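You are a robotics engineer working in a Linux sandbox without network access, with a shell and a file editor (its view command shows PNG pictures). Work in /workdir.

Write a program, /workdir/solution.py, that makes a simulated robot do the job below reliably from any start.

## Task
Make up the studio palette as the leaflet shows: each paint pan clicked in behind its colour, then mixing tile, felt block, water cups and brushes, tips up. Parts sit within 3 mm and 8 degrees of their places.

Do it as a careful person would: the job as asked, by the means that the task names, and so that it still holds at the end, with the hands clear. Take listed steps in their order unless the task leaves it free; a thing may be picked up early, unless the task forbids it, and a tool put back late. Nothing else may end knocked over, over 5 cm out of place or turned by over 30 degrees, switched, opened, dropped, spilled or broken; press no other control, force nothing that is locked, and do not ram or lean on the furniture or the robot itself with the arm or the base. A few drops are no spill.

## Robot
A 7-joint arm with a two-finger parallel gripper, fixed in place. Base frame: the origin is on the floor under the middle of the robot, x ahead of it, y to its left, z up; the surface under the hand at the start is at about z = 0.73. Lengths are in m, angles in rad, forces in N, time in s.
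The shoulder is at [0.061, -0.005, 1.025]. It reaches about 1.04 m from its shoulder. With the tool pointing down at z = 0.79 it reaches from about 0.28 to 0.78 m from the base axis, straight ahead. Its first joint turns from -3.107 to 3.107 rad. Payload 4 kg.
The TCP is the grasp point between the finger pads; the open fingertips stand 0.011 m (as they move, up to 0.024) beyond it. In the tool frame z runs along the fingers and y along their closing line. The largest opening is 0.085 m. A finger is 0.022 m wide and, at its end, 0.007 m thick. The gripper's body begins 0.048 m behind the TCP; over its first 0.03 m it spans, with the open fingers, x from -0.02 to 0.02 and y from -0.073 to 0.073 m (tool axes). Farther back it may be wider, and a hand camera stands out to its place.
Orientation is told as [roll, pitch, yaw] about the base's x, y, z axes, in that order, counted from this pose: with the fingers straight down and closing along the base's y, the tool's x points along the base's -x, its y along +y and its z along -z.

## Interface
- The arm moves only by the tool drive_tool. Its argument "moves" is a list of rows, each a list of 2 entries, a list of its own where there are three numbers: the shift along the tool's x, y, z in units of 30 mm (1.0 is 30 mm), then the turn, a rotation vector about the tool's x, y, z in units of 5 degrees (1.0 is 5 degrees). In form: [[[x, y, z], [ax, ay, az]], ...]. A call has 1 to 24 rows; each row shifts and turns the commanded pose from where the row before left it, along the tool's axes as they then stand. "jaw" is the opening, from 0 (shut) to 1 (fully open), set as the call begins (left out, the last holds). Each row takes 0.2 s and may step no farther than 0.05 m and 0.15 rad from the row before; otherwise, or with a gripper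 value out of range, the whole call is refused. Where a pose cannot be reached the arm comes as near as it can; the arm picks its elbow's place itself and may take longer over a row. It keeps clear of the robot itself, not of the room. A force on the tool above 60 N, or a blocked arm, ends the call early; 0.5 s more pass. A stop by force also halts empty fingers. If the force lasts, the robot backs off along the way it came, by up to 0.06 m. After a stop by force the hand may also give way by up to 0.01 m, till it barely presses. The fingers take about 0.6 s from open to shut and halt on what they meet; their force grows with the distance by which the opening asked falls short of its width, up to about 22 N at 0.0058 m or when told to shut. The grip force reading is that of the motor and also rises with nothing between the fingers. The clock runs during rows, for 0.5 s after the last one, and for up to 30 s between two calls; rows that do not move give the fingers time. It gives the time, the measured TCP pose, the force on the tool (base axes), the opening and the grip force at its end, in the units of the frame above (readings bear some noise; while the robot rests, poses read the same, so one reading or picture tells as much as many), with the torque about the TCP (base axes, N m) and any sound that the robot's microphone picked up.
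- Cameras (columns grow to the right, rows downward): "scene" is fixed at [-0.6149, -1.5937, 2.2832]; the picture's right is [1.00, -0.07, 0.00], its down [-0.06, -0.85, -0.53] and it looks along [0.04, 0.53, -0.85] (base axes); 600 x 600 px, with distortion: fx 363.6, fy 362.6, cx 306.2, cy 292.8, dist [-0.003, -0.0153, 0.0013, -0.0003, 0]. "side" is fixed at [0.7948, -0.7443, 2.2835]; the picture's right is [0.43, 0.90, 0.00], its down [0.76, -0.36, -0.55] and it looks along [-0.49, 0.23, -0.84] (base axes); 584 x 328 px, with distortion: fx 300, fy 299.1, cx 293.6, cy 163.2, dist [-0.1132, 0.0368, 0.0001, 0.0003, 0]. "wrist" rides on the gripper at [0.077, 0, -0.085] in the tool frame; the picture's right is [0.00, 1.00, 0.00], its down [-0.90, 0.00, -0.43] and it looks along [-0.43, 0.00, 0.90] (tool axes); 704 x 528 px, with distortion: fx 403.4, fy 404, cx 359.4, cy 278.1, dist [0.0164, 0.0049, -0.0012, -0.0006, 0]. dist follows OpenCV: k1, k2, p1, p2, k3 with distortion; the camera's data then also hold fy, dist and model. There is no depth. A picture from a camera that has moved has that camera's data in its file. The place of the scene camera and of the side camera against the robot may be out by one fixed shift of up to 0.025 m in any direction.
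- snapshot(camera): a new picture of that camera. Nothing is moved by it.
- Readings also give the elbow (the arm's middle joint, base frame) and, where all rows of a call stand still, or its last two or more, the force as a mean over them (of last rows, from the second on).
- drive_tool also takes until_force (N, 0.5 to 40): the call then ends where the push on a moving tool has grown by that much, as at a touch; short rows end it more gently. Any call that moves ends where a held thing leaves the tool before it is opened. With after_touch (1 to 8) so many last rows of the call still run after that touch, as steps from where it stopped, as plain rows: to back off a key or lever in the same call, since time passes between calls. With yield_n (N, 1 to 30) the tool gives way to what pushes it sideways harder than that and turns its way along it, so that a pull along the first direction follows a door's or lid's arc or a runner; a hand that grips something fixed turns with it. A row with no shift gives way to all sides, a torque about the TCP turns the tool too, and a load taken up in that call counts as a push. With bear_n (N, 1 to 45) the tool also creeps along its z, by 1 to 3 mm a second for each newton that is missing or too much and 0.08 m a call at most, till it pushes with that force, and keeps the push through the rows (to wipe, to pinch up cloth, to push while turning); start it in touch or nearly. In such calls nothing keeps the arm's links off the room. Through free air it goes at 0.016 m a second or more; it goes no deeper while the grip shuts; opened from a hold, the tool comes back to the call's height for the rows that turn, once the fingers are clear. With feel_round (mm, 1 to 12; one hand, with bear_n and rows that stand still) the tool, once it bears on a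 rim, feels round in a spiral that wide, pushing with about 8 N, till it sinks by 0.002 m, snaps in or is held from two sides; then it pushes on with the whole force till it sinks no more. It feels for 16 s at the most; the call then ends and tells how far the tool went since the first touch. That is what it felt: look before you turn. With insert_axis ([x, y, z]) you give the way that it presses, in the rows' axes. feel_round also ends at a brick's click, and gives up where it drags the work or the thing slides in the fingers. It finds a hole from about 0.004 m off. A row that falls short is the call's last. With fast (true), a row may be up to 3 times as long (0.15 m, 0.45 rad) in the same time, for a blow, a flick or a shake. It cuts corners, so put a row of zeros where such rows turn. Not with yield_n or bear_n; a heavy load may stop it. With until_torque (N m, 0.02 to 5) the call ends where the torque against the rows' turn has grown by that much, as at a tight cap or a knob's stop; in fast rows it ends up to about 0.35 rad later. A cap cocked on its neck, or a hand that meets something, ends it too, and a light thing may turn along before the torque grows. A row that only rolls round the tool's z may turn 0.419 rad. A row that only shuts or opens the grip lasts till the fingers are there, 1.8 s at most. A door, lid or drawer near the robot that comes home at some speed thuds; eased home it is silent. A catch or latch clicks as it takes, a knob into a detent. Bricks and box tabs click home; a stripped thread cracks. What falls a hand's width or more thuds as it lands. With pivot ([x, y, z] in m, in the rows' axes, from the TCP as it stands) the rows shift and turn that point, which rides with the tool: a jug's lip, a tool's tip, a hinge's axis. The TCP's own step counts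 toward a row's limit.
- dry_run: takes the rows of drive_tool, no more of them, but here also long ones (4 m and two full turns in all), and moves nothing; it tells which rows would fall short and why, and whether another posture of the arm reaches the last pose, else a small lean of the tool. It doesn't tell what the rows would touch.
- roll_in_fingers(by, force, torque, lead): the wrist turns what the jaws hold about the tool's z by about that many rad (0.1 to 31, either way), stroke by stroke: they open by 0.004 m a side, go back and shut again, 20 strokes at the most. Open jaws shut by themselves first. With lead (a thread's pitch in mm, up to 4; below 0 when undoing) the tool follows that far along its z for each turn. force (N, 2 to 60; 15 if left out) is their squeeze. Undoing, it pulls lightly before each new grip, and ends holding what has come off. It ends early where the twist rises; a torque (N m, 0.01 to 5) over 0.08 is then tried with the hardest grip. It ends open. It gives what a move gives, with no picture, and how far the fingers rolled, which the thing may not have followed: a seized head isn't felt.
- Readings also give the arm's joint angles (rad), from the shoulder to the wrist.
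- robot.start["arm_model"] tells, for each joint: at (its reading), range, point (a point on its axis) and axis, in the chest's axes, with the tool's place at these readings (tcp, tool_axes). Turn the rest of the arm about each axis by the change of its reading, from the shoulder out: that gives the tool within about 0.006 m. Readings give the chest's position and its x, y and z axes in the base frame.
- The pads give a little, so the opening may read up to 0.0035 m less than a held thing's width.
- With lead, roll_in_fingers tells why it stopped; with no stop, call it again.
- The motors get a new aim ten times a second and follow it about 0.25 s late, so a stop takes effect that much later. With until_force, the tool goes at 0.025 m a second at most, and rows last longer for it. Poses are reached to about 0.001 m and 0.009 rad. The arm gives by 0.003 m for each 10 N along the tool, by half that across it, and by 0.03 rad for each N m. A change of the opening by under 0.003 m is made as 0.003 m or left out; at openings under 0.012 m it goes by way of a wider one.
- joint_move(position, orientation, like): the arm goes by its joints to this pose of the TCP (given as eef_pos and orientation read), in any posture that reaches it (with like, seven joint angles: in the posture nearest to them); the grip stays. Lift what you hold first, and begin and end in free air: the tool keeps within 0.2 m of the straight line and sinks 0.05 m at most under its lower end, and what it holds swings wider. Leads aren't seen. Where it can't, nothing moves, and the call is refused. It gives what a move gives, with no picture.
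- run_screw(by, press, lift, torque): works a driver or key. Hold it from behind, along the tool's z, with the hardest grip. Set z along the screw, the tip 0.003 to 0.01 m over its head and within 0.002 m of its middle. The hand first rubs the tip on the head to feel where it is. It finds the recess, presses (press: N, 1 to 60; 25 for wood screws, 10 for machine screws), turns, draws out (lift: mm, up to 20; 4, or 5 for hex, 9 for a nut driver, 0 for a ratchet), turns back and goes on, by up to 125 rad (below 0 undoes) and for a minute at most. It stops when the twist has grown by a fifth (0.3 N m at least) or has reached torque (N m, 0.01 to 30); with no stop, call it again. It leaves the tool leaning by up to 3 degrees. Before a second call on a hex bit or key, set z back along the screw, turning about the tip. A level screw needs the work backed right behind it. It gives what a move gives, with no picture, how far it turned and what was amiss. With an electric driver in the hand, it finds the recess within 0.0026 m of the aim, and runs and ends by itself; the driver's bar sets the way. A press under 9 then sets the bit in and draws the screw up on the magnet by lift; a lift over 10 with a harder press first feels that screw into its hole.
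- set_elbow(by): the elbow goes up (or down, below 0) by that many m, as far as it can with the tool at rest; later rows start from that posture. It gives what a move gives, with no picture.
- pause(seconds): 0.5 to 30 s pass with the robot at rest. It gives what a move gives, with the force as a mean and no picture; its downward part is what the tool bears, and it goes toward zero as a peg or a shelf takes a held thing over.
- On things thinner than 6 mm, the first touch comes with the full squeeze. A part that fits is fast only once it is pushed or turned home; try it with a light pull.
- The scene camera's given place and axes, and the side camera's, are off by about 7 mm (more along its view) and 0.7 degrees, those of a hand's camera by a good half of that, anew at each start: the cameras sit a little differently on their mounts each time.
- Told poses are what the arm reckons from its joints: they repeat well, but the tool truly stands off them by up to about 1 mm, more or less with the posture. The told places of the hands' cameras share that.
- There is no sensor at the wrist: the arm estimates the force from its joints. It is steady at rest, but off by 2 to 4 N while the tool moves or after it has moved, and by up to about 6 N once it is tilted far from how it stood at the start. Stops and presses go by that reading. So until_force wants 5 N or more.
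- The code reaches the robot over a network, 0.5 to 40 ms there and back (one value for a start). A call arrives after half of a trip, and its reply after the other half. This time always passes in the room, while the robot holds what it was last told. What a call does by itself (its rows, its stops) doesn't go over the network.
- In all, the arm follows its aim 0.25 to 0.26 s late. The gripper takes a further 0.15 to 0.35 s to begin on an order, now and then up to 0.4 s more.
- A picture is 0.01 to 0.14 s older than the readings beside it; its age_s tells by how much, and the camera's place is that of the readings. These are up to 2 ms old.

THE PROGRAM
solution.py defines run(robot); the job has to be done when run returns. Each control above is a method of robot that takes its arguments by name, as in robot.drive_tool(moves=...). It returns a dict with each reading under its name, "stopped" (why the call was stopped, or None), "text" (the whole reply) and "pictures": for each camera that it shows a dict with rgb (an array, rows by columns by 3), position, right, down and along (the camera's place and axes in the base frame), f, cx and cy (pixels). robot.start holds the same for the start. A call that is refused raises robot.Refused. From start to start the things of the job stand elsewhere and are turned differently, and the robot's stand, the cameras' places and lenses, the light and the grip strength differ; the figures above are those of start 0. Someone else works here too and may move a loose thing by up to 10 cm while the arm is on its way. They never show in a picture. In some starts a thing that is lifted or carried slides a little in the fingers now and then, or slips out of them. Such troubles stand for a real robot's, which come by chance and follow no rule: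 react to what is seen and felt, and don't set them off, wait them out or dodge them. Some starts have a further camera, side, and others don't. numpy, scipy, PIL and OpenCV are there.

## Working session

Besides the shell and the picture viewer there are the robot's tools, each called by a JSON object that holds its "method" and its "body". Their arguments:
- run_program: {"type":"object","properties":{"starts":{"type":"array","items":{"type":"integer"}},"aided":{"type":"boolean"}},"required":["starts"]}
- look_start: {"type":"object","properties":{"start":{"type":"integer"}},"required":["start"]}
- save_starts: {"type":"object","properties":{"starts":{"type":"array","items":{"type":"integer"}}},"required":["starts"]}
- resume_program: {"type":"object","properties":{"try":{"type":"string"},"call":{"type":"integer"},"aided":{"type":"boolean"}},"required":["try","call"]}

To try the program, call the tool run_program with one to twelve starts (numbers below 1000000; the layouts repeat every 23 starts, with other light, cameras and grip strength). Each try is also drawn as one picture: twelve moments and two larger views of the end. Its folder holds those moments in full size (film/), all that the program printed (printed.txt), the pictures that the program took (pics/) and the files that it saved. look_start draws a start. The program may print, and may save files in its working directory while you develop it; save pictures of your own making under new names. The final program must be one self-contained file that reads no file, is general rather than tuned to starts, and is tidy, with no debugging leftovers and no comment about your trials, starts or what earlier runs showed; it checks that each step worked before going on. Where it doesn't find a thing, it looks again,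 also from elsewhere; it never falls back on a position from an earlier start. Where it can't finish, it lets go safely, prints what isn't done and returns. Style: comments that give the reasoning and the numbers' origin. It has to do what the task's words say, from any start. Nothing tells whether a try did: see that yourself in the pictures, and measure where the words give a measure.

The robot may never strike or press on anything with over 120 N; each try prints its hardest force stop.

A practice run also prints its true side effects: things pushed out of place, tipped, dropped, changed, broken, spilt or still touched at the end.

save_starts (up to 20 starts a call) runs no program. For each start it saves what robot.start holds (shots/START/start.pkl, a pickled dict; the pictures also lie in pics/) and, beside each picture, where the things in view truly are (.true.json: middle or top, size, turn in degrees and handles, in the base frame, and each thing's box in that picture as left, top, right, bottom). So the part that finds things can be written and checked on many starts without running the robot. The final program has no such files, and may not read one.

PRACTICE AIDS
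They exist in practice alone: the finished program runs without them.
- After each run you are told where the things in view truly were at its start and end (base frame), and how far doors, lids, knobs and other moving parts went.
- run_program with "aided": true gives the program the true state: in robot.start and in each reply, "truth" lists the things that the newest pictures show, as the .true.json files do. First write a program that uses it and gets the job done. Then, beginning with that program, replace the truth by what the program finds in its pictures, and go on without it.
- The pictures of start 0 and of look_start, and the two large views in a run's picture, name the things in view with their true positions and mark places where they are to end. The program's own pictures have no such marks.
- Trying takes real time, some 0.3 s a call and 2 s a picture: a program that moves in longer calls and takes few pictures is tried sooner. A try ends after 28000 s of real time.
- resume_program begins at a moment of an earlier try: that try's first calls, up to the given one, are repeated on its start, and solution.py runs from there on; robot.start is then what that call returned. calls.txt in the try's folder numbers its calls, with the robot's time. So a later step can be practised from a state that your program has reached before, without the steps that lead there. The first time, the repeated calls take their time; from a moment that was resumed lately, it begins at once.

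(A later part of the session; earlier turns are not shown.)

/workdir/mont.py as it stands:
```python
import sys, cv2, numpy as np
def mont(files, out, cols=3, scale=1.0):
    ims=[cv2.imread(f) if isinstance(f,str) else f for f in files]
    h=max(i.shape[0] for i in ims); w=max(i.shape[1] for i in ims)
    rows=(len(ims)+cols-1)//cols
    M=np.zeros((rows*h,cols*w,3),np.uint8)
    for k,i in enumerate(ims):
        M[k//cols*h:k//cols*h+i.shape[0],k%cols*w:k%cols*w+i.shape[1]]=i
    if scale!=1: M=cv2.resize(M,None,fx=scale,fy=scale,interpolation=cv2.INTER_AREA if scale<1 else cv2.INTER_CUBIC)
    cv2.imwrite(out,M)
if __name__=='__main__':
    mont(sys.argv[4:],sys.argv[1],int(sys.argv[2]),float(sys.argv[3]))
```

```bash
cd /workdir; ls; wc -l src/*.py; cat build.py; cat tail_dev.py; cat dev.py
```

```text
R.pkl
build.py
cal0.py
dev.py
exp_base.py
fit2.py
fitgeo.py
fitpan.py
geo.py
m0.npy
mont.py
pics
runs
sf1.py
sf2.py
sf3.py
sf4.py
sf5.py
shapefit.py
shots
solution.py
src
start0
t1.py
t2.py
t3.py
t4.py
t5.py
t6.py
t7.py
tail_dev.py
tail_survey.py
v
   88 src/a_geom.py
   69 src/b_shapes.py
  203 src/c_kit.py
  161 src/d_view.py
   41 src/e_find.py
   98 src/f_arm.py
  291 src/g_bench.py
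  182 src/h_job.py
 1133 total
import sys,glob
s=''.join(open(f).read() for f in sorted(glob.glob('/workdir/src/*.py')))
for t in sys.argv[1:]: s+='\n\n'+open(t).read()
open('/workdir/solution.py','w').write(s.rstrip()+'\n')
# ---- development hooks
import pickle, time, traceback
LOG=open('trace.txt','w'); VIEWS=[]; T0=time.time(); J={}
def tr(*a): print(*a,file=LOG,flush=True)
def r1(x,k=1e3,d=1): return np.round(np.asarray(x)*k,d).tolist()
class Spy:
    def __init__(s,r): s._r=r; s.n=0; s.start=r.start; s.Refused=r.Refused; s.truth=r.start.get('truth'); s.t=0
    def __getattr__(s,name):
        f=getattr(s._r,name)
        def g(**kw):
            s.n+=1; r=f(**kw)
            if name=='snapshot': s.truth=r.get('truth'); return r
            if name=='dry_run':
                if 'short' in r['text']: tr(f'  #{s.n} dry',r['text'][:160])
                return r
            s.t=r['time_s']; heard=[l for l in r['text'].split('\n') if 'heard' in l]
            tr(f"  #{s.n} t{r['time_s']} {name[:5]} {len(kw.get('moves',[]))}",{k:(round(v,2) if isinstance(v,float) else v) for k,v in kw.items() if k in('jaw','until_force','bear_n','feel_round')},r1(r['eef_pos']),r1(r['orientation'],1/DEG),'F',r['ft_force'],'w',r1(r['grip_width']),r['gripper_force'],'j',r1([r['joint angles'][i] for i in (2,3,5,6)],1,2),(r['stopped'] or '')[:90],*heard,*[l for l in r['text'].split('\n') if 'reach' in l])
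            return r
        return g
def hook(cls,name,before=None,after=None):
    f=getattr(cls,name)
    def g(self,*a,**k):
        if before: before(self,*a,**k)
        r=f(self,*a,**k)
        if after: after(self,r,*a,**k)
        return r
    setattr(cls,name,g)
def fr(F): return None if F is None else (r1(F[:3,3]),r1(yaw_of(F),1/DEG),r1(tilt_of(F),1/DEG))
_fit=fit_outline
LAST={}
def fit_outline(view,outline,guess,doubt,*a,**k):
    f=_fit(view,outline,guess,doubt,*a,**k); LAST['f']=f; LAST['g']=guess; return f
def lastfit(): f=LAST['f']; return f"d={r1(step_between(LAST['g'],f.frame))} ag {f.agreement:.2f} iv {f.in_view:.2f}"
def on_look(s,v):
    VIEWS.append(dict(n=s.robot.n,tool=v.tool,opening=s.arm.opening,mount=s.mount,palette=s.palette,desk=s.desk,load=s.load and s.load.name,held=s.held,truth=s.robot.truth,parts=[(p.frame,p.lost,p.placed,p.colour) for p in s.parts]))
    tr(f'  #{s.robot.n} PICTURE')
def near_truth(s,F):
    T=[t for t in (s.robot.truth or []) if 'palette' not in t['name'] and 'stand' not in t['name']]
    if not T or F is None: return ''
    t=min(T,key=lambda t:norm(np.array(t['centre'][:2])-F[:2,3])); return f"TRUE {t['name']} {t['centre']} {t['yaw']} {t.get('tilt')} {t.get('foot_top_z')}"
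hook(Bench,'look',after=on_look)
hook(Bench,'spot_palette',after=lambda s,f,v:tr('spot_palette',fr(f.frame),round(f.agreement,2),round(f.in_view,2)))
hook(Bench,'solve_mount',after=lambda s,r,S,top,d:tr('mount',r,r1(step_between(np.eye(4),s.mount)),'top',r1(top),fr(s.palette),[r1(step_between(s.palette,v.told@s.mount@inv(v.camera)@f.frame)) for v,f,_ in S if f.frame is not None]))
hook(Bench,'track_palette',after=lambda s,r,v:tr('track',lastfit()))
hook(Bench,'find_parts',after=lambda s,r:[tr('part',p.name,p.lost,fr(p.frame),near_truth(s,p.frame)) for p in s.parts if not p.placed])
hook(Job,'put_in',before=lambda s,p:tr('=====',p.name,f'real {time.time()-T0:.0f}s'))
hook(Job,'plan',after=lambda s,r,p:tr('plan lean',r1(np.pi-tilt_of(r[0]),1/DEG),[(r1(heading_of(g.frame@r[0]),1/DEG),r1(g.opening),round(g.cost,2)) for g in r[1:]]))
hook(Job,'locate',after=lambda s,r,v,p,g:tr('locate',fr(r),'moved',r1(step_between(g,r)),lastfit(),near_truth(s,r)))
hook(Job,'see_load',after=lambda s,r,*a:tr('see_load',lastfit()))
hook(Job,'is_home',after=lambda s,r,v,P,p:tr('is_home',r,lastfit(),near_truth(s,P@p.seat)))
def on_check(s):
    if s.load and s.palette is not None and s.on_palette(s.frame_of(s.load)[:3,3]) and s.arm.stopped:
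        tr('contact foot rel seat',r1(put(inv(s.palette),s.frame_of(s.load)[:3,3])-s.load.seat[:3,3],1e3,2))
hook(Bench,'check_load',before=on_check)
_ti=Trouble.__init__
def ti(s,m): _ti(s,m); tr('TROUBLE',m,lastfit() if LAST else '')
Trouble.__init__=ti
_run=run
def run(robot):
    try: _run(Spy(robot))
    finally:
        pickle.dump(VIEWS,open('views.pkl','wb')); tr(f'end real {time.time()-T0:.0f}s'); LOG.close()
import glob, json, pickle, numpy as np, cv2
def load_src():
    return ''.join(open(f).read() for f in sorted(glob.glob('/workdir/src/*.py')))
exec(compile(load_src(),'core','exec'))
from mont import mont
R0=np.diag([-1.,1,-1])
def tool_from(r):
    T=np.eye(4); T[:3,:3]=Rotation.from_euler('xyz',r['orientation']).as_matrix()@R0; T[:3,3]=r['eef_pos']; return T
def start_view(s,mount=np.eye(4)):
    d=pickle.load(open(f'/workdir/shots/{s}/start.pkl','rb'))
    return View(d['pictures']['wrist'],mount,tool_from(d),d['grip_width'])
def truth(s):
    T={}
    for c in ['scene','wrist','side']:
        try:
            for t in json.load(open(f'/workdir/shots/{s}/pics/000_{c}.true.json'))['things']: T[(t['name'],tuple(t['centre']))]=t
        except FileNotFoundError: pass
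    return list(T.values())
def canvas(v,k=2): return cv2.resize(v.rgb[:,:,::-1].astype(np.uint8),None,fx=k,fy=k,interpolation=cv2.INTER_CUBIC)
def draw(im,v,frame,outline,k=2,col=(0,255,0),bodies=None):
    rows=outline(v.eye_in(frame))
    if bodies is not None:
        rows,n,e,f=v.find_edges(frame,rows,2,v.open_area(bodies))
        px=v.project(put(frame,rows[:,PLACE])); good=f&(np.abs(((px-e)*n).sum(1))<1)
    else: px=v.project(put(frame,rows[:,PLACE])); good=np.ones(len(px),bool)
    for u,g in zip(px,good):
        cv2.circle(im,tuple(int(a) for a in np.clip((u+0.5)*k*8-4,-1e5,1e5)),8,col if g else (0,0,255),-1,cv2.LINE_AA,3)
```

```bash
cd /workdir; cat src/a_geom.py src/b_shapes.py src/c_kit.py
```

```text
import itertools
from dataclasses import dataclass

import cv2
import numpy as np
from scipy.ndimage import gaussian_filter1d, maximum_filter
from scipy.optimize import least_squares, linear_sum_assignment
from scipy.spatial.transform import Rotation

MM = 1e-3
DEG = np.pi / 180
UP = np.array([0.0, 0.0, 1.0])
inv = np.linalg.inv
norm = np.linalg.norm


class Trouble(Exception):
    """A step did not work; the message says what was seen or felt."""


# ---------------------------------------------------------------------------
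# Poses are 4 x 4 matrices.

def pose(place=(0, 0, 0), turn=(0, 0, 0)):
    """The pose at a place, turned by a rotation vector."""
    frame = np.eye(4)
    frame[:3, :3] = Rotation.from_rotvec(turn).as_matrix()
    frame[:3, 3] = place
    return frame


def level_pose(place, yaw=0.0):
    return pose(place, UP * yaw)


def shifted(frame, shift):
    """The pose shifted along the base's axes."""
    return pose(shift) @ frame


def at_height(frame, z):
    return shifted(frame, UP * (z - frame[2, 3]))


def nudged(frame, step):
    """The pose after a shift and a turn along its own axes (six numbers)."""
    return frame @ pose(step[:3], step[3:])


def step_between(a, b):
    """The six numbers that nudge pose a into pose b."""
    change = inv(a) @ b
    return np.r_[change[:3, 3], Rotation.from_matrix(change[:3, :3]).as_rotvec()]


def between(a, b, share):
    """A pose on the straight way from a to b."""
    return nudged(a, share * step_between(a, b))


def put(frame, points):
    return np.asarray(points) @ frame[:3, :3].T + frame[:3, 3]


def yaw_of(frame):
    return np.arctan2(frame[1, 0], frame[0, 0])


def bearing_of(place):
    return float(np.arctan2(place[1], place[0]))


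def tilt_of(frame):
    return np.arccos(np.clip(frame[2, 2], -1, 1))


def wrap(angle, period=2 * np.pi):
    return (angle + period / 2) % period - period / 2


def unit(vectors):
    return vectors / np.maximum(norm(vectors, axis=-1, keepdims=True), 1e-12)


def box_corners(low, high):
    return np.array(list(itertools.product(*zip(low, high))))


# ---------------------------------------------------------------------------
# Outlines. A shape, as the camera sees it, is a table with one row for each sample of an edge:
# its place, its direction, the way to the inside, and how the inside differs from the outside.

BRIGHT, DARK, RED, ANY = range(4)
PLACE, ALONG, INWARD, CONTRAST = slice(0, 3), slice(3, 6), slice(6, 9), 9


def edge_rows(places, along, inward, contrast):
    rows = np.zeros((len(places), 10))
    rows[:, PLACE], rows[:, ALONG], rows[:, INWARD] = places, along, inward
    rows[:, CONTRAST] = contrast
    return rows


def rectangle(middle, size, contrast, pitch, corner):
    """The four sides of a level rectangle, sampled every `pitch` and `corner` short of the ends."""
    sides = []
    for along, across in ((0, 1), (1, 0)):
        half = size[along] / 2 - corner
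        steps = np.linspace(-half, half, max(2, round(2 * half / pitch) + 1))
        for side in (-1, 1):
            outward = side * np.eye(3)[across]
            places = middle + np.outer(steps, np.eye(3)[along]) + outward * size[across] / 2
            sides.append(edge_rows(places, np.eye(3)[along], -outward, contrast))
    return np.vstack(sides)


def circle(middle, radius, contrast, count):
    angles = np.arange(count) * 2 * np.pi / count
    outward = np.c_[np.cos(angles), np.sin(angles), np.zeros(count)]
    return edge_rows(middle + radius * outward, np.cross(UP, outward), -outward, contrast)


def facing(rows, eye):
    """The samples whose outer side is turned to the eye."""
    return rows[np.sum((eye - rows[:, PLACE]) * rows[:, INWARD], axis=1) < 0]


def box_silhouette(size, radius, eye, contrast, pitch):
    """The outline of a box with rounded edges that stands on the origin. It is the outline of the
    box's sharp core, pushed out by the radius at right angles to the line of sight."""
    core = np.array(size) / 2 - radius
    middle = UP * size[2] / 2
    edges = []
    for axis, signs in itertools.product(range(3), itertools.product((-1, 1), repeat=2)):
        along = np.eye(3)[axis]
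        quadrant = np.insert(np.array(signs, float), axis, 0)
        half = core[axis] - radius
        steps = np.linspace(-half, half, max(2, round(2 * half / pitch) + 1))
        places = middle + quadrant * core + np.outer(steps, along)
        outward = unit(np.cross(along, places[0] - eye))
        outward *= np.sign(outward @ quadrant)
        if np.all(outward * quadrant >= 0):
            edges.append(edge_rows(places + radius * outward, along, -outward, contrast))
    return np.vstack(edges)


def lathe_silhouette(profile, eye, contrast, pitch):
    """The two sides of a thing turned about z, from its profile of (height, radius) pairs."""
    heights = np.arange(profile[0, 0], profile[-1, 0], pitch)
    radii = np.interp(heights, *profile.T)
    flare = np.gradient(radii, heights)
    sideways = unit(np.cross(UP, eye))
    return np.vstack([edge_rows(np.outer(heights, UP) + np.outer(radii, outward),
                                UP + np.outer(flare, outward), -outward, contrast)
                      for outward in (sideways, -sideways)])


# ---------------------------------------------------------------------------
# The kit. All sizes were measured on the kit itself, from several sides with the wrist camera.
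# The palette's frame lies in the middle of its top face, with x to the user's right and y away
# from the user. A part's frame lies in the middle of its foot, with x along its length.

PALETTE_SIZE = np.array([310, 176, 20]) * MM
RECESS_DEPTH = 6 * MM
POCKETS = [np.array([x, y, 0]) * MM for y in (8.1, -47.9) for x in range(-125, 51, 35)]
STRIPS = [np.array([-37.5, y, 0.3]) * MM for y in (-16, -72)]
SWATCHES = [np.array([x, y, 0.3]) * MM for y in (-16, -72) for x in range(-125, 51, 35)]
TILE_RECESS = np.array([-85, 60, 0]) * MM
FELT_RECESS = np.array([18, 60, 0]) * MM
CUP_RECESSES = [np.array([115, y, 0]) * MM for y in (6, -52)]
HOLDER = np.array([74.5, 49, 0]) * MM, np.array([150.5, 77, 22]) * MM
BRUSH_HOLES = [np.array([x, 63, 22]) * MM for x in (135, 90)]

STRIP_EDGES = np.vstack([rectangle(middle, (210 * MM, 14 * MM), BRIGHT, 5 * MM, 2 * MM)
                         for middle in STRIPS])
SWATCH_EDGES = np.vstack([rectangle(middle, (28 * MM, 11.8 * MM), DARK, 6 * MM, 4.5 * MM)
                          for middle in SWATCHES])
HOLE_EDGES = np.vstack([circle(middle, 4.7 * MM, DARK, 16) for middle in BRUSH_HOLES])
BORDER_EDGES = np.vstack([
    rectangle(np.zeros(3), PALETTE_SIZE, ANY, 8 * MM, 4 * MM),
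    rectangle(np.mean(HOLDER, axis=0) + UP * 11 * MM, HOLDER[1] - HOLDER[0], ANY, 4 * MM, 3 * MM)])
RECESS_EDGES = np.vstack(
    [rectangle(middle, (20.9 * MM, 30.9 * MM), DARK, 6 * MM, 4 * MM) for middle in POCKETS]
    + [rectangle(TILE_RECESS, (112 * MM, 40 * MM), DARK, 6 * MM, 4 * MM),
       rectangle(FELT_RECESS, (47.9 * MM, 33.9 * MM), DARK, 6 * MM, 4 * MM)]
    + [circle(middle, 20.75 * MM, DARK, 32) for middle in CUP_RECESSES])


HOLDER_POINTS = rectangle(np.mean(HOLDER, axis=0) + UP * 11 * MM, HOLDER[1] - HOLDER[0], ANY, 8 * MM, 0)[:, PLACE]
RIM_POINTS = rectangle(np.zeros(3), PALETTE_SIZE, ANY, 8 * MM, 0)[:, PLACE]


def palette_outline(eye):
    """A recess's rim shows only where the dark wall under it is seen at least 3 pixels wide."""
    sight = eye - RECESS_EDGES[:, PLACE]
    wall_angle = RECESS_DEPTH * np.sum(sight * RECESS_EDGES[:, INWARD], axis=1) / np.sum(sight ** 2, axis=1)
    return np.vstack([STRIP_EDGES, SWATCH_EDGES, HOLE_EDGES, BORDER_EDGES,
                      RECESS_EDGES[wall_angle > 3 / 400]])


PAN_SHELL = np.array([30, 20, 14.65]) * MM
PAN_PAINT = np.array([27.7, 17.7, 15.7]) * MM
BRUSH_PROFILE = np.array([(2.5, 3.7), (27, 3.7), (50.3, 5.8), (77.8, 5.8), (95, 4),
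                          (113, 3.3), (120, 4), (135, 0.3)]) * MM
FERRULE = 95 * MM


def pan_outline(eye):
    """A white shell, and the paint that stands a little proud of it and hides its far rim."""
    shell = box_silhouette(PAN_SHELL, 1 * MM, eye, ANY, 2 * MM)
    paint = rectangle(UP * PAN_SHELL[2], PAN_PAINT, DARK, 2 * MM, 2.5 * MM)
    slant = np.sum(unit(paint[:, PLACE] - eye) * -paint[:, INWARD], axis=1)
    return np.vstack([shell, paint[(slant < 0.35) & (eye[2] > PAN_SHELL[2])]])


def tile_outline(eye):
    return box_silhouette(TILE.size, 2.2 * MM, eye, ANY, 3 * MM)


def felt_outline(eye):
    return box_silhouette(FELT.size, 2.7 * MM, eye, ANY, 2.5 * MM)


CUP_RIM = np.vstack([circle(UP * 38 * MM, 16.9 * MM, DARK, 40), circle(UP * 38 * MM, 20.1 * MM, BRIGHT, 40)])


def cup_outline(eye):
    foot = facing(circle(np.zeros(3), 19.3 * MM, ANY, 48), eye)
    wall = lathe_silhouette(np.array([(3, 19.3), (30, 19.9)]) * MM, eye, ANY, 3 * MM)
    return np.vstack([CUP_RIM, foot, wall])


def brush_outline(eye):
    """The red handle with both its ends, and the bristles; the ferrule only mirrors the room."""
    toward = unit(eye * [1, 1, 0])
    sides = lathe_silhouette(BRUSH_PROFILE, eye, RED, 2.5 * MM)
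    bristles = sides[sides[:, 2] > 115 * MM]
    bristles[:, CONTRAST] = ANY
    ends = []
    for height, radius, inward in ((1.5 * MM, 3.7 * MM, UP), (FERRULE, 4 * MM, -UP)):
        ring = circle(UP * height, radius, RED, 36)
        ring = ring[ring[:, INWARD] @ toward < -0.7]
        ring[:, INWARD] = inward
        ends.append(ring)
    return np.vstack([sides[sides[:, 2] < FERRULE - MM], bristles, *ends])


@dataclass(eq=False)
class Kind:
    name: str
    size: np.ndarray        # length, width between the fingers, height
    outline: callable
    face: np.ndarray        # the flat pattern on its top by which it is searched for
    sure: float             # search score plus agreement that no look-alike on the desk reaches
    round: bool
    depth: float            # how deep it goes into the palette
    tips: float             # how high above its foot the fingers end
    pad: float              # how far up the pads its axis crosses their middle
    leans: tuple            # the hand's leans to choose from, in degrees

    def corners(self):
        return box_corners(self.size * [-0.5, -0.5, 0], self.size * [0.5, 0.5, 1])

    def grasp(self, lean):
        """The tool's pose in the part's frame. A leaning finger's corner dips, so it ends higher."""
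        tip = (self.pad * np.sin(lean), 0, self.tips + FINGER_WIDTH / 2 * abs(np.sin(lean)))
        return hand_pose(tip, 0, lean) @ pose((0, 0, -finger_reach(self.size[1])))

    def turns(self):
        """The turns about z that leave it looking the same."""
        return np.arange(0, 360, 10 if self.round else 180) * DEG

    def points(self):
        """Points all round its sides, for keeping the hand off it."""
        ring = (circle(np.zeros(3), self.size[0] / 2, ANY, 12) if self.round
                else rectangle(np.zeros(3), self.size, ANY, 8 * MM, 0))[:, PLACE]
        heights = np.linspace(0, self.size[2], 2 + int(self.size[2] / (12 * MM)))
        return np.vstack([ring + UP * height for height in heights])


def top_face(length, width, contrast=BRIGHT):
    return rectangle(np.zeros(3), (length * MM, width * MM), contrast, 2 * MM, 2.5 * MM)


# The fingers end 1.5 mm above the palette when a flat part is home. The brush is taken by the
# thick of its handle with a leaning hand, which lets its bristles pass in front of the palm.
PAN = Kind("paint pan", np.array([30, 20, 16]) * MM, pan_outline,
           np.vstack([top_face(30.5, 20.5), top_face(27, 17, DARK)]), sure=1.1,
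           round=False, depth=RECESS_DEPTH, tips=7.5 * MM, pad=4 * MM, leans=(0, 8, 14, 20))
TILE = Kind("mixing tile", np.array([110, 37.9, 16.2]) * MM, tile_outline, top_face(109, 37), sure=1.48,
            round=False, depth=RECESS_DEPTH, tips=7.5 * MM, pad=4 * MM, leans=(0, 10))
FELT = Kind("felt block", np.array([45.9, 31.85, 21.85]) * MM, felt_outline, top_face(44.5, 30.5), sure=1.6,
            round=False, depth=RECESS_DEPTH, tips=8.5 * MM, pad=7 * MM, leans=(0, 10, 20))
CUP = Kind("water cup", np.array([40, 40, 38]) * MM, cup_outline, CUP_RIM, sure=1.1,
           round=True, depth=RECESS_DEPTH, tips=17 * MM, pad=10 * MM, leans=(0, 10, 20))
BRUSH = Kind("brush", np.array([12, 12, 135]) * MM, brush_outline, None, sure=0.75,
             round=True, depth=22 * MM, tips=59 * MM, pad=24 * MM, leans=(32, 38))


def above(outline, height):
    """The outline of a part that stands this deep in a hole."""
    def rest(eye):
        rows = outline(eye)
        return rows[rows[:, 2] > height]
    return rest


# ---------------------------------------------------------------------------
# The hand

FINGER_WIDTH = 22 * MM


def hand_pose(place, yaw=0.0, lean=0.0):
    """Fingers down and closing across the heading `yaw`; a lean swings them toward that heading."""
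    return level_pose(place, yaw) @ pose(turn=(0, np.pi - lean, 0))


def heading_of(tool):
    """The hand's yaw, counted so that it stays clear of the last joint's end (a little above 0)."""
    return wrap(np.arctan2(-tool[0, 1], tool[1, 1]) + 90 * DEG) - 90 * DEG


def halfway_between(start, goal):
    """The tool's pose halfway, turning the way round that the last joint allows."""
    half_turn = level_pose((0, 0, 0), (heading_of(goal) - heading_of(start)) / 2)
    halfway = between(half_turn @ start, inv(half_turn) @ goal, 0.5)
    halfway[:3, 3] = (start[:3, 3] + goal[:3, 3]) / 2
    return halfway


def finger_reach(opening):
    """How far the fingertips stand beyond the TCP; they swing back as they open (found by touch)."""
    return np.interp(opening, np.array([0, 20, 40, 60, 85]) * MM, np.array([24, 24.2, 22.5, 19, 11]) * MM)


def finger_boxes(opening):
    """Both fingers as boxes in the tool frame: the pad, its carrier, and the links above."""
    tip, inner = finger_reach(opening), opening / 2
    right = [((-11, 0, -38), (11, 7.5, 0)), ((-11, 0, -38), (11, 12, -12)),
             ((-14, 0, -55), (14, 19, -28)), ((-20, 0, -75), (20, 38, -45))]
    right = np.array(right) * MM + [0, inner, tip]
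    left = np.sort(right * [1, -1, 1], axis=1)
    return np.vstack([right, left])


def hand_boxes(opening):
    """The fingers, the palm as told, and a generous allowance for the wrist and the camera."""
    span = opening / 2 / MM + 38
    body = [((-20, -span, -78), (20, span, -48)), ((-42, -42, -300), (42, 42, -78)),
            ((20, -45, -125), (100, 45, -75))]
    return np.vstack([finger_boxes(opening), np.array(body) * MM])


def clearance(frame, boxes, points):
    """The least distance from the points to boxes that ride on a pose."""
    local = put(inv(frame), points)[:, None]
    return norm(np.maximum(np.maximum(boxes[:, 0] - local, local - boxes[:, 1]), 0), axis=2).min()
```

```bash
cd /workdir; cat src/d_view.py src/e_find.py src/f_arm.py
```

```text
# ---------------------------------------------------------------------------
# Seeing

class View:
    """One picture of the wrist camera. `mount` corrects the camera's told pose."""

    def __init__(self, picture, mount, tool, opening):
        self.rgb = picture["rgb"].astype(np.float32)
        self.focal = np.array([picture["f"], picture.get("fy", picture["f"])])
        self.centre = np.array([picture["cx"], picture["cy"]])
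        self.distortion = picture.get("dist", np.zeros(5))
        axes = np.stack([picture["right"], picture["down"], picture["along"]], axis=1)
        self.told = pose(picture["position"], Rotation.from_matrix(axes).as_rotvec())
        self.camera = self.told @ mount
        self.tool = tool
        # Every paint, the woods and the desk lack at least one primary, so the weakest channel
        # sets white things off from all of them. Redness is a ratio, which shade leaves alone.
        self.whiteness = self.rgb.min(axis=2)
        self.redness = np.log((self.rgb[..., 0] + 15) / (self.rgb[..., 1] + 15))
        self.layers = np.dstack([self.whiteness, 100 * self.redness])
        self.hand = [put(tool, box_corners(low, high)) for low, high in finger_boxes(opening)]

    def project(self, points):
        seen = put(inv(self.camera), points)
        x, y = np.moveaxis(seen[..., :2] / np.maximum(seen[..., 2:], 5 * MM), -1, 0)
        k1, k2, p1, p2, k3 = self.distortion
        r2 = np.minimum(x * x + y * y, 4.0)
        gain = 1 + r2 * (k1 + r2 * (k2 + r2 * k3))
        bent = [x * gain + 2 * p1 * x * y + p2 * (r2 + 2 * x * x),
                y * gain + 2 * p2 * x * y + p1 * (r2 + 2 * y * y)]
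        return np.stack(bent, axis=-1) * self.focal + self.centre

    def point_at(self, pixel, z):
        """Where a pixel's ray meets the height z (the slight distortion is left out)."""
        ray = self.camera[:3, :3] @ np.r_[(pixel - self.centre) / self.focal, 1]
        return self.camera[:3, 3] + ray * (z - self.camera[2, 3]) / min(ray[2], -0.05)

    def eye_in(self, frame):
        return put(inv(frame), self.camera[:3, 3])

    @staticmethod
    def sample(image, pixels, border=cv2.BORDER_REPLICATE):
        return cv2.remap(image, pixels.astype(np.float32), None, cv2.INTER_LINEAR, borderMode=border)

    def open_area(self, bodies):
        """1 where the picture is clear of its border and of these bodies (sets of corners)."""
        area = np.zeros(self.whiteness.shape, np.float32)
        area[1:-1, 1:-1] = 1
        for corners in bodies:
            pixels = np.clip(self.project(corners), -3000, 3000).astype(np.int32)
            cv2.fillConvexPoly(area, cv2.convexHull(pixels), 0)
        return cv2.erode(area, np.ones((7, 7), np.uint8))

    def colour(self, frame, size):
        """The median colour of a rectangle about a pose's origin."""
        x, y = np.meshgrid(*(np.linspace(-side / 2, side / 2, 9) for side in size))
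        pixels = self.project(put(frame, np.dstack([x, y, 0 * x])))
        return np.median(self.sample(self.rgb, pixels), axis=(0, 1))

    def find_edges(self, frame, rows, reach, area):
        """Looks `reach` pixels to both sides of each sample of an outline for its edge. Gives the
        samples that are in view, their normals in the picture, the pixels where the edges lie,
        and which of them were found."""
        pixels = self.project(put(frame, rows[:, PLACE]))
        rows = rows[self.sample(area, pixels[None], cv2.BORDER_CONSTANT)[0] > 0.99]
        if not len(rows):
            return rows, np.zeros((0, 2)), np.zeros((0, 2)), np.zeros(0, bool)
        pixels, along, inward = (self.project(put(frame, rows[:, PLACE] + 0.1 * MM * way))
                                 for way in (0, rows[:, ALONG], rows[:, INWARD]))
        along = unit(along - pixels)
        normals = along[:, ::-1] * [-1, 1]
        normals *= np.sign(np.sum(normals * (inward - pixels), axis=1))[:, None]

        # Four parallel scans are averaged against the grain; slopes are in levels per pixel.
        offsets = np.arange(-reach - 2.5, reach + 2.6, 0.5)
        scans = [pixels[:, None] + offsets[:, None] * normals[:, None] + beside * along[:, None]
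                 for beside in (-1.5, -0.5, 0.5, 1.5)]
        profiles = np.mean([np.dstack([self.sample(self.layers, scan), self.sample(self.rgb, scan)])
                            for scan in scans], axis=0)
        slopes = 2 * gaussian_filter1d(profiles, 1.5, axis=1, order=1)
        kinds = [slopes[..., 0], -slopes[..., 0], slopes[..., 1], norm(slopes[..., 2:], axis=2) / 1.7]
        strength = np.choose(rows[:, CONTRAST].astype(int)[:, None], kinds)[:, 4:-4]
        offsets = offsets[5:-5]

        before, here, after = strength[:, :-2], strength[:, 1:-1], strength[:, 2:]
        peaks = (here >= before) & (here > after) & (here > 2.5)
        merit = peaks * np.sqrt(np.abs(here)) * np.exp(-0.5 * (offsets / reach) ** 2)
        best = np.arange(len(rows)), merit.argmax(axis=1)
        bend = np.minimum(before[best] - 2 * here[best] + after[best], -1e-6)
        found = offsets[best[1]] + 0.25 * (before[best] - after[best]) / bend
        return rows, normals, pixels + found[:, None] * normals, peaks[best]


@dataclass
class Fit:
    frame: np.ndarray
    agreement: float    # share of the outline in view that lies within a pixel of an edge
    in_view: float      # share of the outline that is in view


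def fit_outline(view, outline, guess, doubt, bodies=(), reach=6.0, start=None):
    """Fits a pose so that outline(eye) lies on the picture's edges. `doubt` holds six standard
    deviations of the guess, along and about its axes; `bodies` hide what lies behind them."""
    area = view.open_area(bodies)
    step = np.zeros(6) if start is None else step_between(guess, start)
    for span in np.maximum(np.round(2 * reach * 0.65 ** np.arange(6)) / 2, 2.0):
        frame = nudged(guess, step)
        rows, normals, edges, found = view.find_edges(frame, outline(view.eye_in(frame)), span, area)
        if found.sum() < 6:
            return Fit(guess, 0.0, 0.0)

        def misses(trial):
            pixels = view.project(put(nudged(guess, trial), rows[:, PLACE]))
            return np.sum((pixels - edges) * normals, axis=1)

        slopes = np.stack([misses(step + change) - misses(step) for change in 1e-5 * np.eye(6)], 1) / 1e-5
        for _ in range(4):
            # Edges are good to 0.3 pixel, but neighbours err alike, so each counts as 0.7.
            miss = misses(step)
            weighted = slopes.T * found / (1 + (miss / (0.3 * span)) ** 2) / 0.7 ** 2
            step = step - np.linalg.solve(weighted @ slopes + np.diag(doubt ** -2.0),
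                                          weighted @ miss + step / doubt ** 2)
    frame = nudged(guess, step)
    return Fit(frame, np.mean(found & (np.abs(misses(step)) < 1)),
               len(rows) / len(outline(view.eye_in(frame))))


def search_plane(view, rows, z, yaws, cell, count):
    """Rough poses at which a flat pattern of BRIGHT and DARK edges shows at the height z. The
    picture is redrawn as a map of that plane, and its slopes, all cut to about the same strength,
    are correlated with the pattern at each yaw."""
    height, width = view.whiteness.shape
    spread = np.array([view.point_at(corner, z) for corner in box_corners((0, 0), (width, height))])
    below = view.camera[:2, 3]
    low = np.maximum(spread.min(axis=0)[:2], below - 0.3)
    high = np.minimum(spread.max(axis=0)[:2], below + 0.3)
    x, y = np.meshgrid(np.arange(low[0], high[0], cell), np.arange(low[1], high[1], cell))
    pixels = view.project(np.dstack([x, y, np.full_like(x, z)]))
    chart = cv2.GaussianBlur(np.log(view.sample(view.whiteness, pixels) + 20), (0, 0), 0.8)
    slopes = np.array(np.gradient(chart))[::-1]
    slopes *= view.sample(view.open_area(view.hand), pixels, cv2.BORDER_CONSTANT)
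    slopes /= norm(slopes, axis=0) + 0.03

    half = int(norm(rows[:, :2], axis=1).max() / cell) + 3
    sign = np.where(rows[:, CONTRAST] == DARK, -1, 1) / len(rows)
    best, best_yaw = np.zeros(chart.shape), np.zeros(chart.shape)
    for yaw in yaws:
        turn = level_pose((0, 0, 0), yaw)
        column, row = (np.round(put(turn, rows[:, PLACE])[:, :2] / cell).astype(int) + half).T
        score = 0
        for slope, inward in zip(slopes, put(turn, rows[:, INWARD]).T):
            kernel = np.zeros((2 * half + 1,) * 2, np.float32)
            np.add.at(kernel, (row, column), sign * inward)
            score = score + cv2.filter2D(slope, -1, kernel, borderType=cv2.BORDER_CONSTANT)
        best_yaw[score > best] = yaw
        best = np.maximum(best, score)
    peaks = np.argwhere((best == maximum_filter(best, int(12 * MM / cell))) & (best > 0.12))
    peaks = sorted(map(tuple, peaks), key=lambda peak: -best[peak])[:count]
    return [(level_pose((x[peak], y[peak], z), best_yaw[peak]), best[peak]) for peak in peaks]


# ---------------------------------------------------------------------------
# Finding things in one picture

def doubts(sideways, height, tilt, yaw):
    """Standard deviations for fit_outline, from millimetres and degrees."""
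    return np.array([sideways * MM, sideways * MM, height * MM, tilt * DEG, tilt * DEG, yaw * DEG])


def brush_guesses(view, floor):
    """A pose for each long red streak. An upright brush points away from the spot under the camera,
    so the streak's outer end is the edge of its ferrule."""
    red = cv2.GaussianBlur(view.redness, (0, 0), 1.0) > 0.45
    _, labels, stats, _ = cv2.connectedComponentsWithStats(red.astype(np.uint8))
    for label in 1 + np.flatnonzero(stats[1:, cv2.CC_STAT_AREA] > 150):
        pixels = np.argwhere(labels == label)[:, ::-1].astype(float)
        middle = pixels.mean(axis=0)
        _, spread, (axis, _) = np.linalg.svd(pixels - middle, full_matrices=False)
        if spread[0] > 2 * spread[1]:
            ends = [middle + axis * length for length in np.percentile((pixels - middle) @ axis, (0.3, 99.7))]
            tops = [view.point_at(end, floor + FERRULE) for end in ends]
            top = max(tops, key=lambda point: norm(point - view.camera[:3, 3]))
            yield level_pose(top - UP * FERRULE), 0.0


def guesses(view, kind, floor):
    """Rough poses, with their search scores, of upright parts that stand at about this height."""
    if kind is BRUSH:
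        return list(brush_guesses(view, floor))
    yaws = [0.0] if kind.round else np.arange(-np.pi / 2, np.pi / 2, 2.5 * MM / kind.size[0])
    cell = 1 * MM if kind.size[0] < 42 * MM else 2 * MM
    tops = search_plane(view, kind.face, floor + kind.size[2], yaws, cell, 24 if kind is PAN else 5)
    return [(at_height(top, floor), score) for top, score in tops]


def tone(colour):
    """A colour as three numbers whose distances compare paints. Logarithms make the light's colour
    a mere offset, and brightness, which varies over the desk, counts half."""
    levels = np.log(colour + 30)
    return levels - 0.5 * levels.mean()


# ---------------------------------------------------------------------------
# Moving

ARM_STIFFNESS = 10 / (3 * MM)


class Arm:
    """Drives the tool to poses. Rows add up on the robot's commanded pose, which is not told. It is
    reckoned here as `aim`, and a Kalman filter trims it by the poses measured in free air, which
    scatter about it by 0.3 mm and 3 mrad."""

    SCATTER = np.diag([0.3 * MM] * 3 + [3e-3] * 3) ** 2
    STILL = [[0, 0, 0], [0, 0, 0]]

    def __init__(self, robot):
        self.robot = robot
        self.clicks = 0
        self.read(robot.start)
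        self.aim, self.aim_doubt = self.tool, self.SCATTER.copy()
        model = robot.start["arm_model"]
        shoulder, elbow, wrist = np.array(model["point"])[[1, 3, 5]]
        self.shoulder = robot.start["chest position"] + shoulder
        self.length = norm(elbow - shoulder) + norm(wrist - elbow)
        self.hand_length = norm(model["tcp"] - wrist)

    def read(self, reply):
        self.tool = pose(reply["eef_pos"], Rotation.from_euler("xyz", reply["orientation"]).as_rotvec())
        self.tool = self.tool @ hand_pose((0, 0, 0))
        self.opening = reply["grip_width"]
        self.force = norm(reply["ft_force"])
        self.stopped = reply["stopped"] or ("out of reach" if "out of reach" in reply["text"] else None)
        self.clicks += "snap" in reply["text"] or "click" in reply["text"]

    def take_posture(self):
        """Brings the elbow up and the last joint to the side of its end stop from which the hand
        can turn right by most of a turn; heading_of counts on that."""
        bearing = bearing_of(self.tool[:3, 3])
        place = [0.5 * np.cos(bearing), 0.5 * np.sin(bearing), float(self.tool[2, 3])]
        self.read(self.robot.joint_move(position=place, orientation=[0.0, 0.0, bearing - 0.5],
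                                        like=[bearing, 0.5, 0.0, 1.4, 0.0, 1.25, np.pi - 0.5]))
        self.aim, self.aim_doubt = self.tool, self.SCATTER.copy()

    @staticmethod
    def rows(start, goals, pace, turn):
        """Equal steps along straight ways from goal to goal."""
        rows = []
        for goal in goals:
            step = step_between(start, goal)
            count = int(np.ceil(max(norm(step[:3]) / pace, norm(step[3:]) / turn, 1e-6)))
            stops = [between(start, goal, share) for share in np.linspace(0, 1, count + 1)]
            for step in map(step_between, stops, stops[1:]):
                rows.append([(step[:3] / (30 * MM)).tolist(), (step[3:] / (5 * DEG)).tolist()])
            start = goal
        return rows

    def move(self, *goals, pace=40 * MM, rest=0, opening=None, **stops):
        """Goes through the goals at `pace` a row. Gives False if the robot stopped on the way."""
        rows = self.rows(self.aim, goals, pace, 0.13) + [self.STILL] * rest
        if opening is not None:
            stops["jaw"] = float(np.clip(opening / (85 * MM), 0, 1))
        for first in range(0, len(rows), 24):
            self.read(self.robot.drive_tool(moves=rows[first:first + 24], **stops))
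            if self.stopped:
                break
        self.follow(goals[-1] if goals else self.aim)
        return not self.stopped

    def follow(self, goal):
        """Brings the reckoned aim up to date after a move toward the goal."""
        back = inv(goal) @ self.aim
        carry = np.kron(np.eye(2), back[:3, :3])
        carry[:3, 3:] = np.cross(back[:3, 3], back[:3, :3].T).T
        self.aim_doubt = carry @ self.aim_doubt @ carry.T + 0.005 * self.SCATTER
        self.aim = goal
        miss = step_between(goal, self.tool)
        if self.stopped and "row's line" in self.stopped:
            line = np.r_[unit(back[:3, 3]), 0, 0, 0]
            self.aim = nudged(goal, line * (line @ miss))
            self.aim_doubt += np.outer(line, line) * (2 * MM) ** 2
        elif self.stopped or (self.force < 3 and norm(miss[:3]) > 3 * MM):
            self.aim, self.aim_doubt = self.tool, 25 * self.SCATTER
        elif self.force < 3:
            gain = self.aim_doubt @ inv(self.aim_doubt + self.SCATTER)
            self.aim = nudged(goal, gain @ miss)
            self.aim_doubt -= gain @ self.aim_doubt

    def set_opening(self, opening):
        self.move(rest=1, opening=opening)

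    def stretch(self, tool):
        """How far the arm has to be straightened for a pose; 1 is all the way."""
        return norm(put(tool, (0, 0, -self.hand_length)) - self.shoulder) / self.length

    def can_follow(self, goals):
        rows = self.rows(self.aim, goals, 1.0, np.pi)
        return "fall short" not in self.robot.dry_run(moves=rows)["text"]
```

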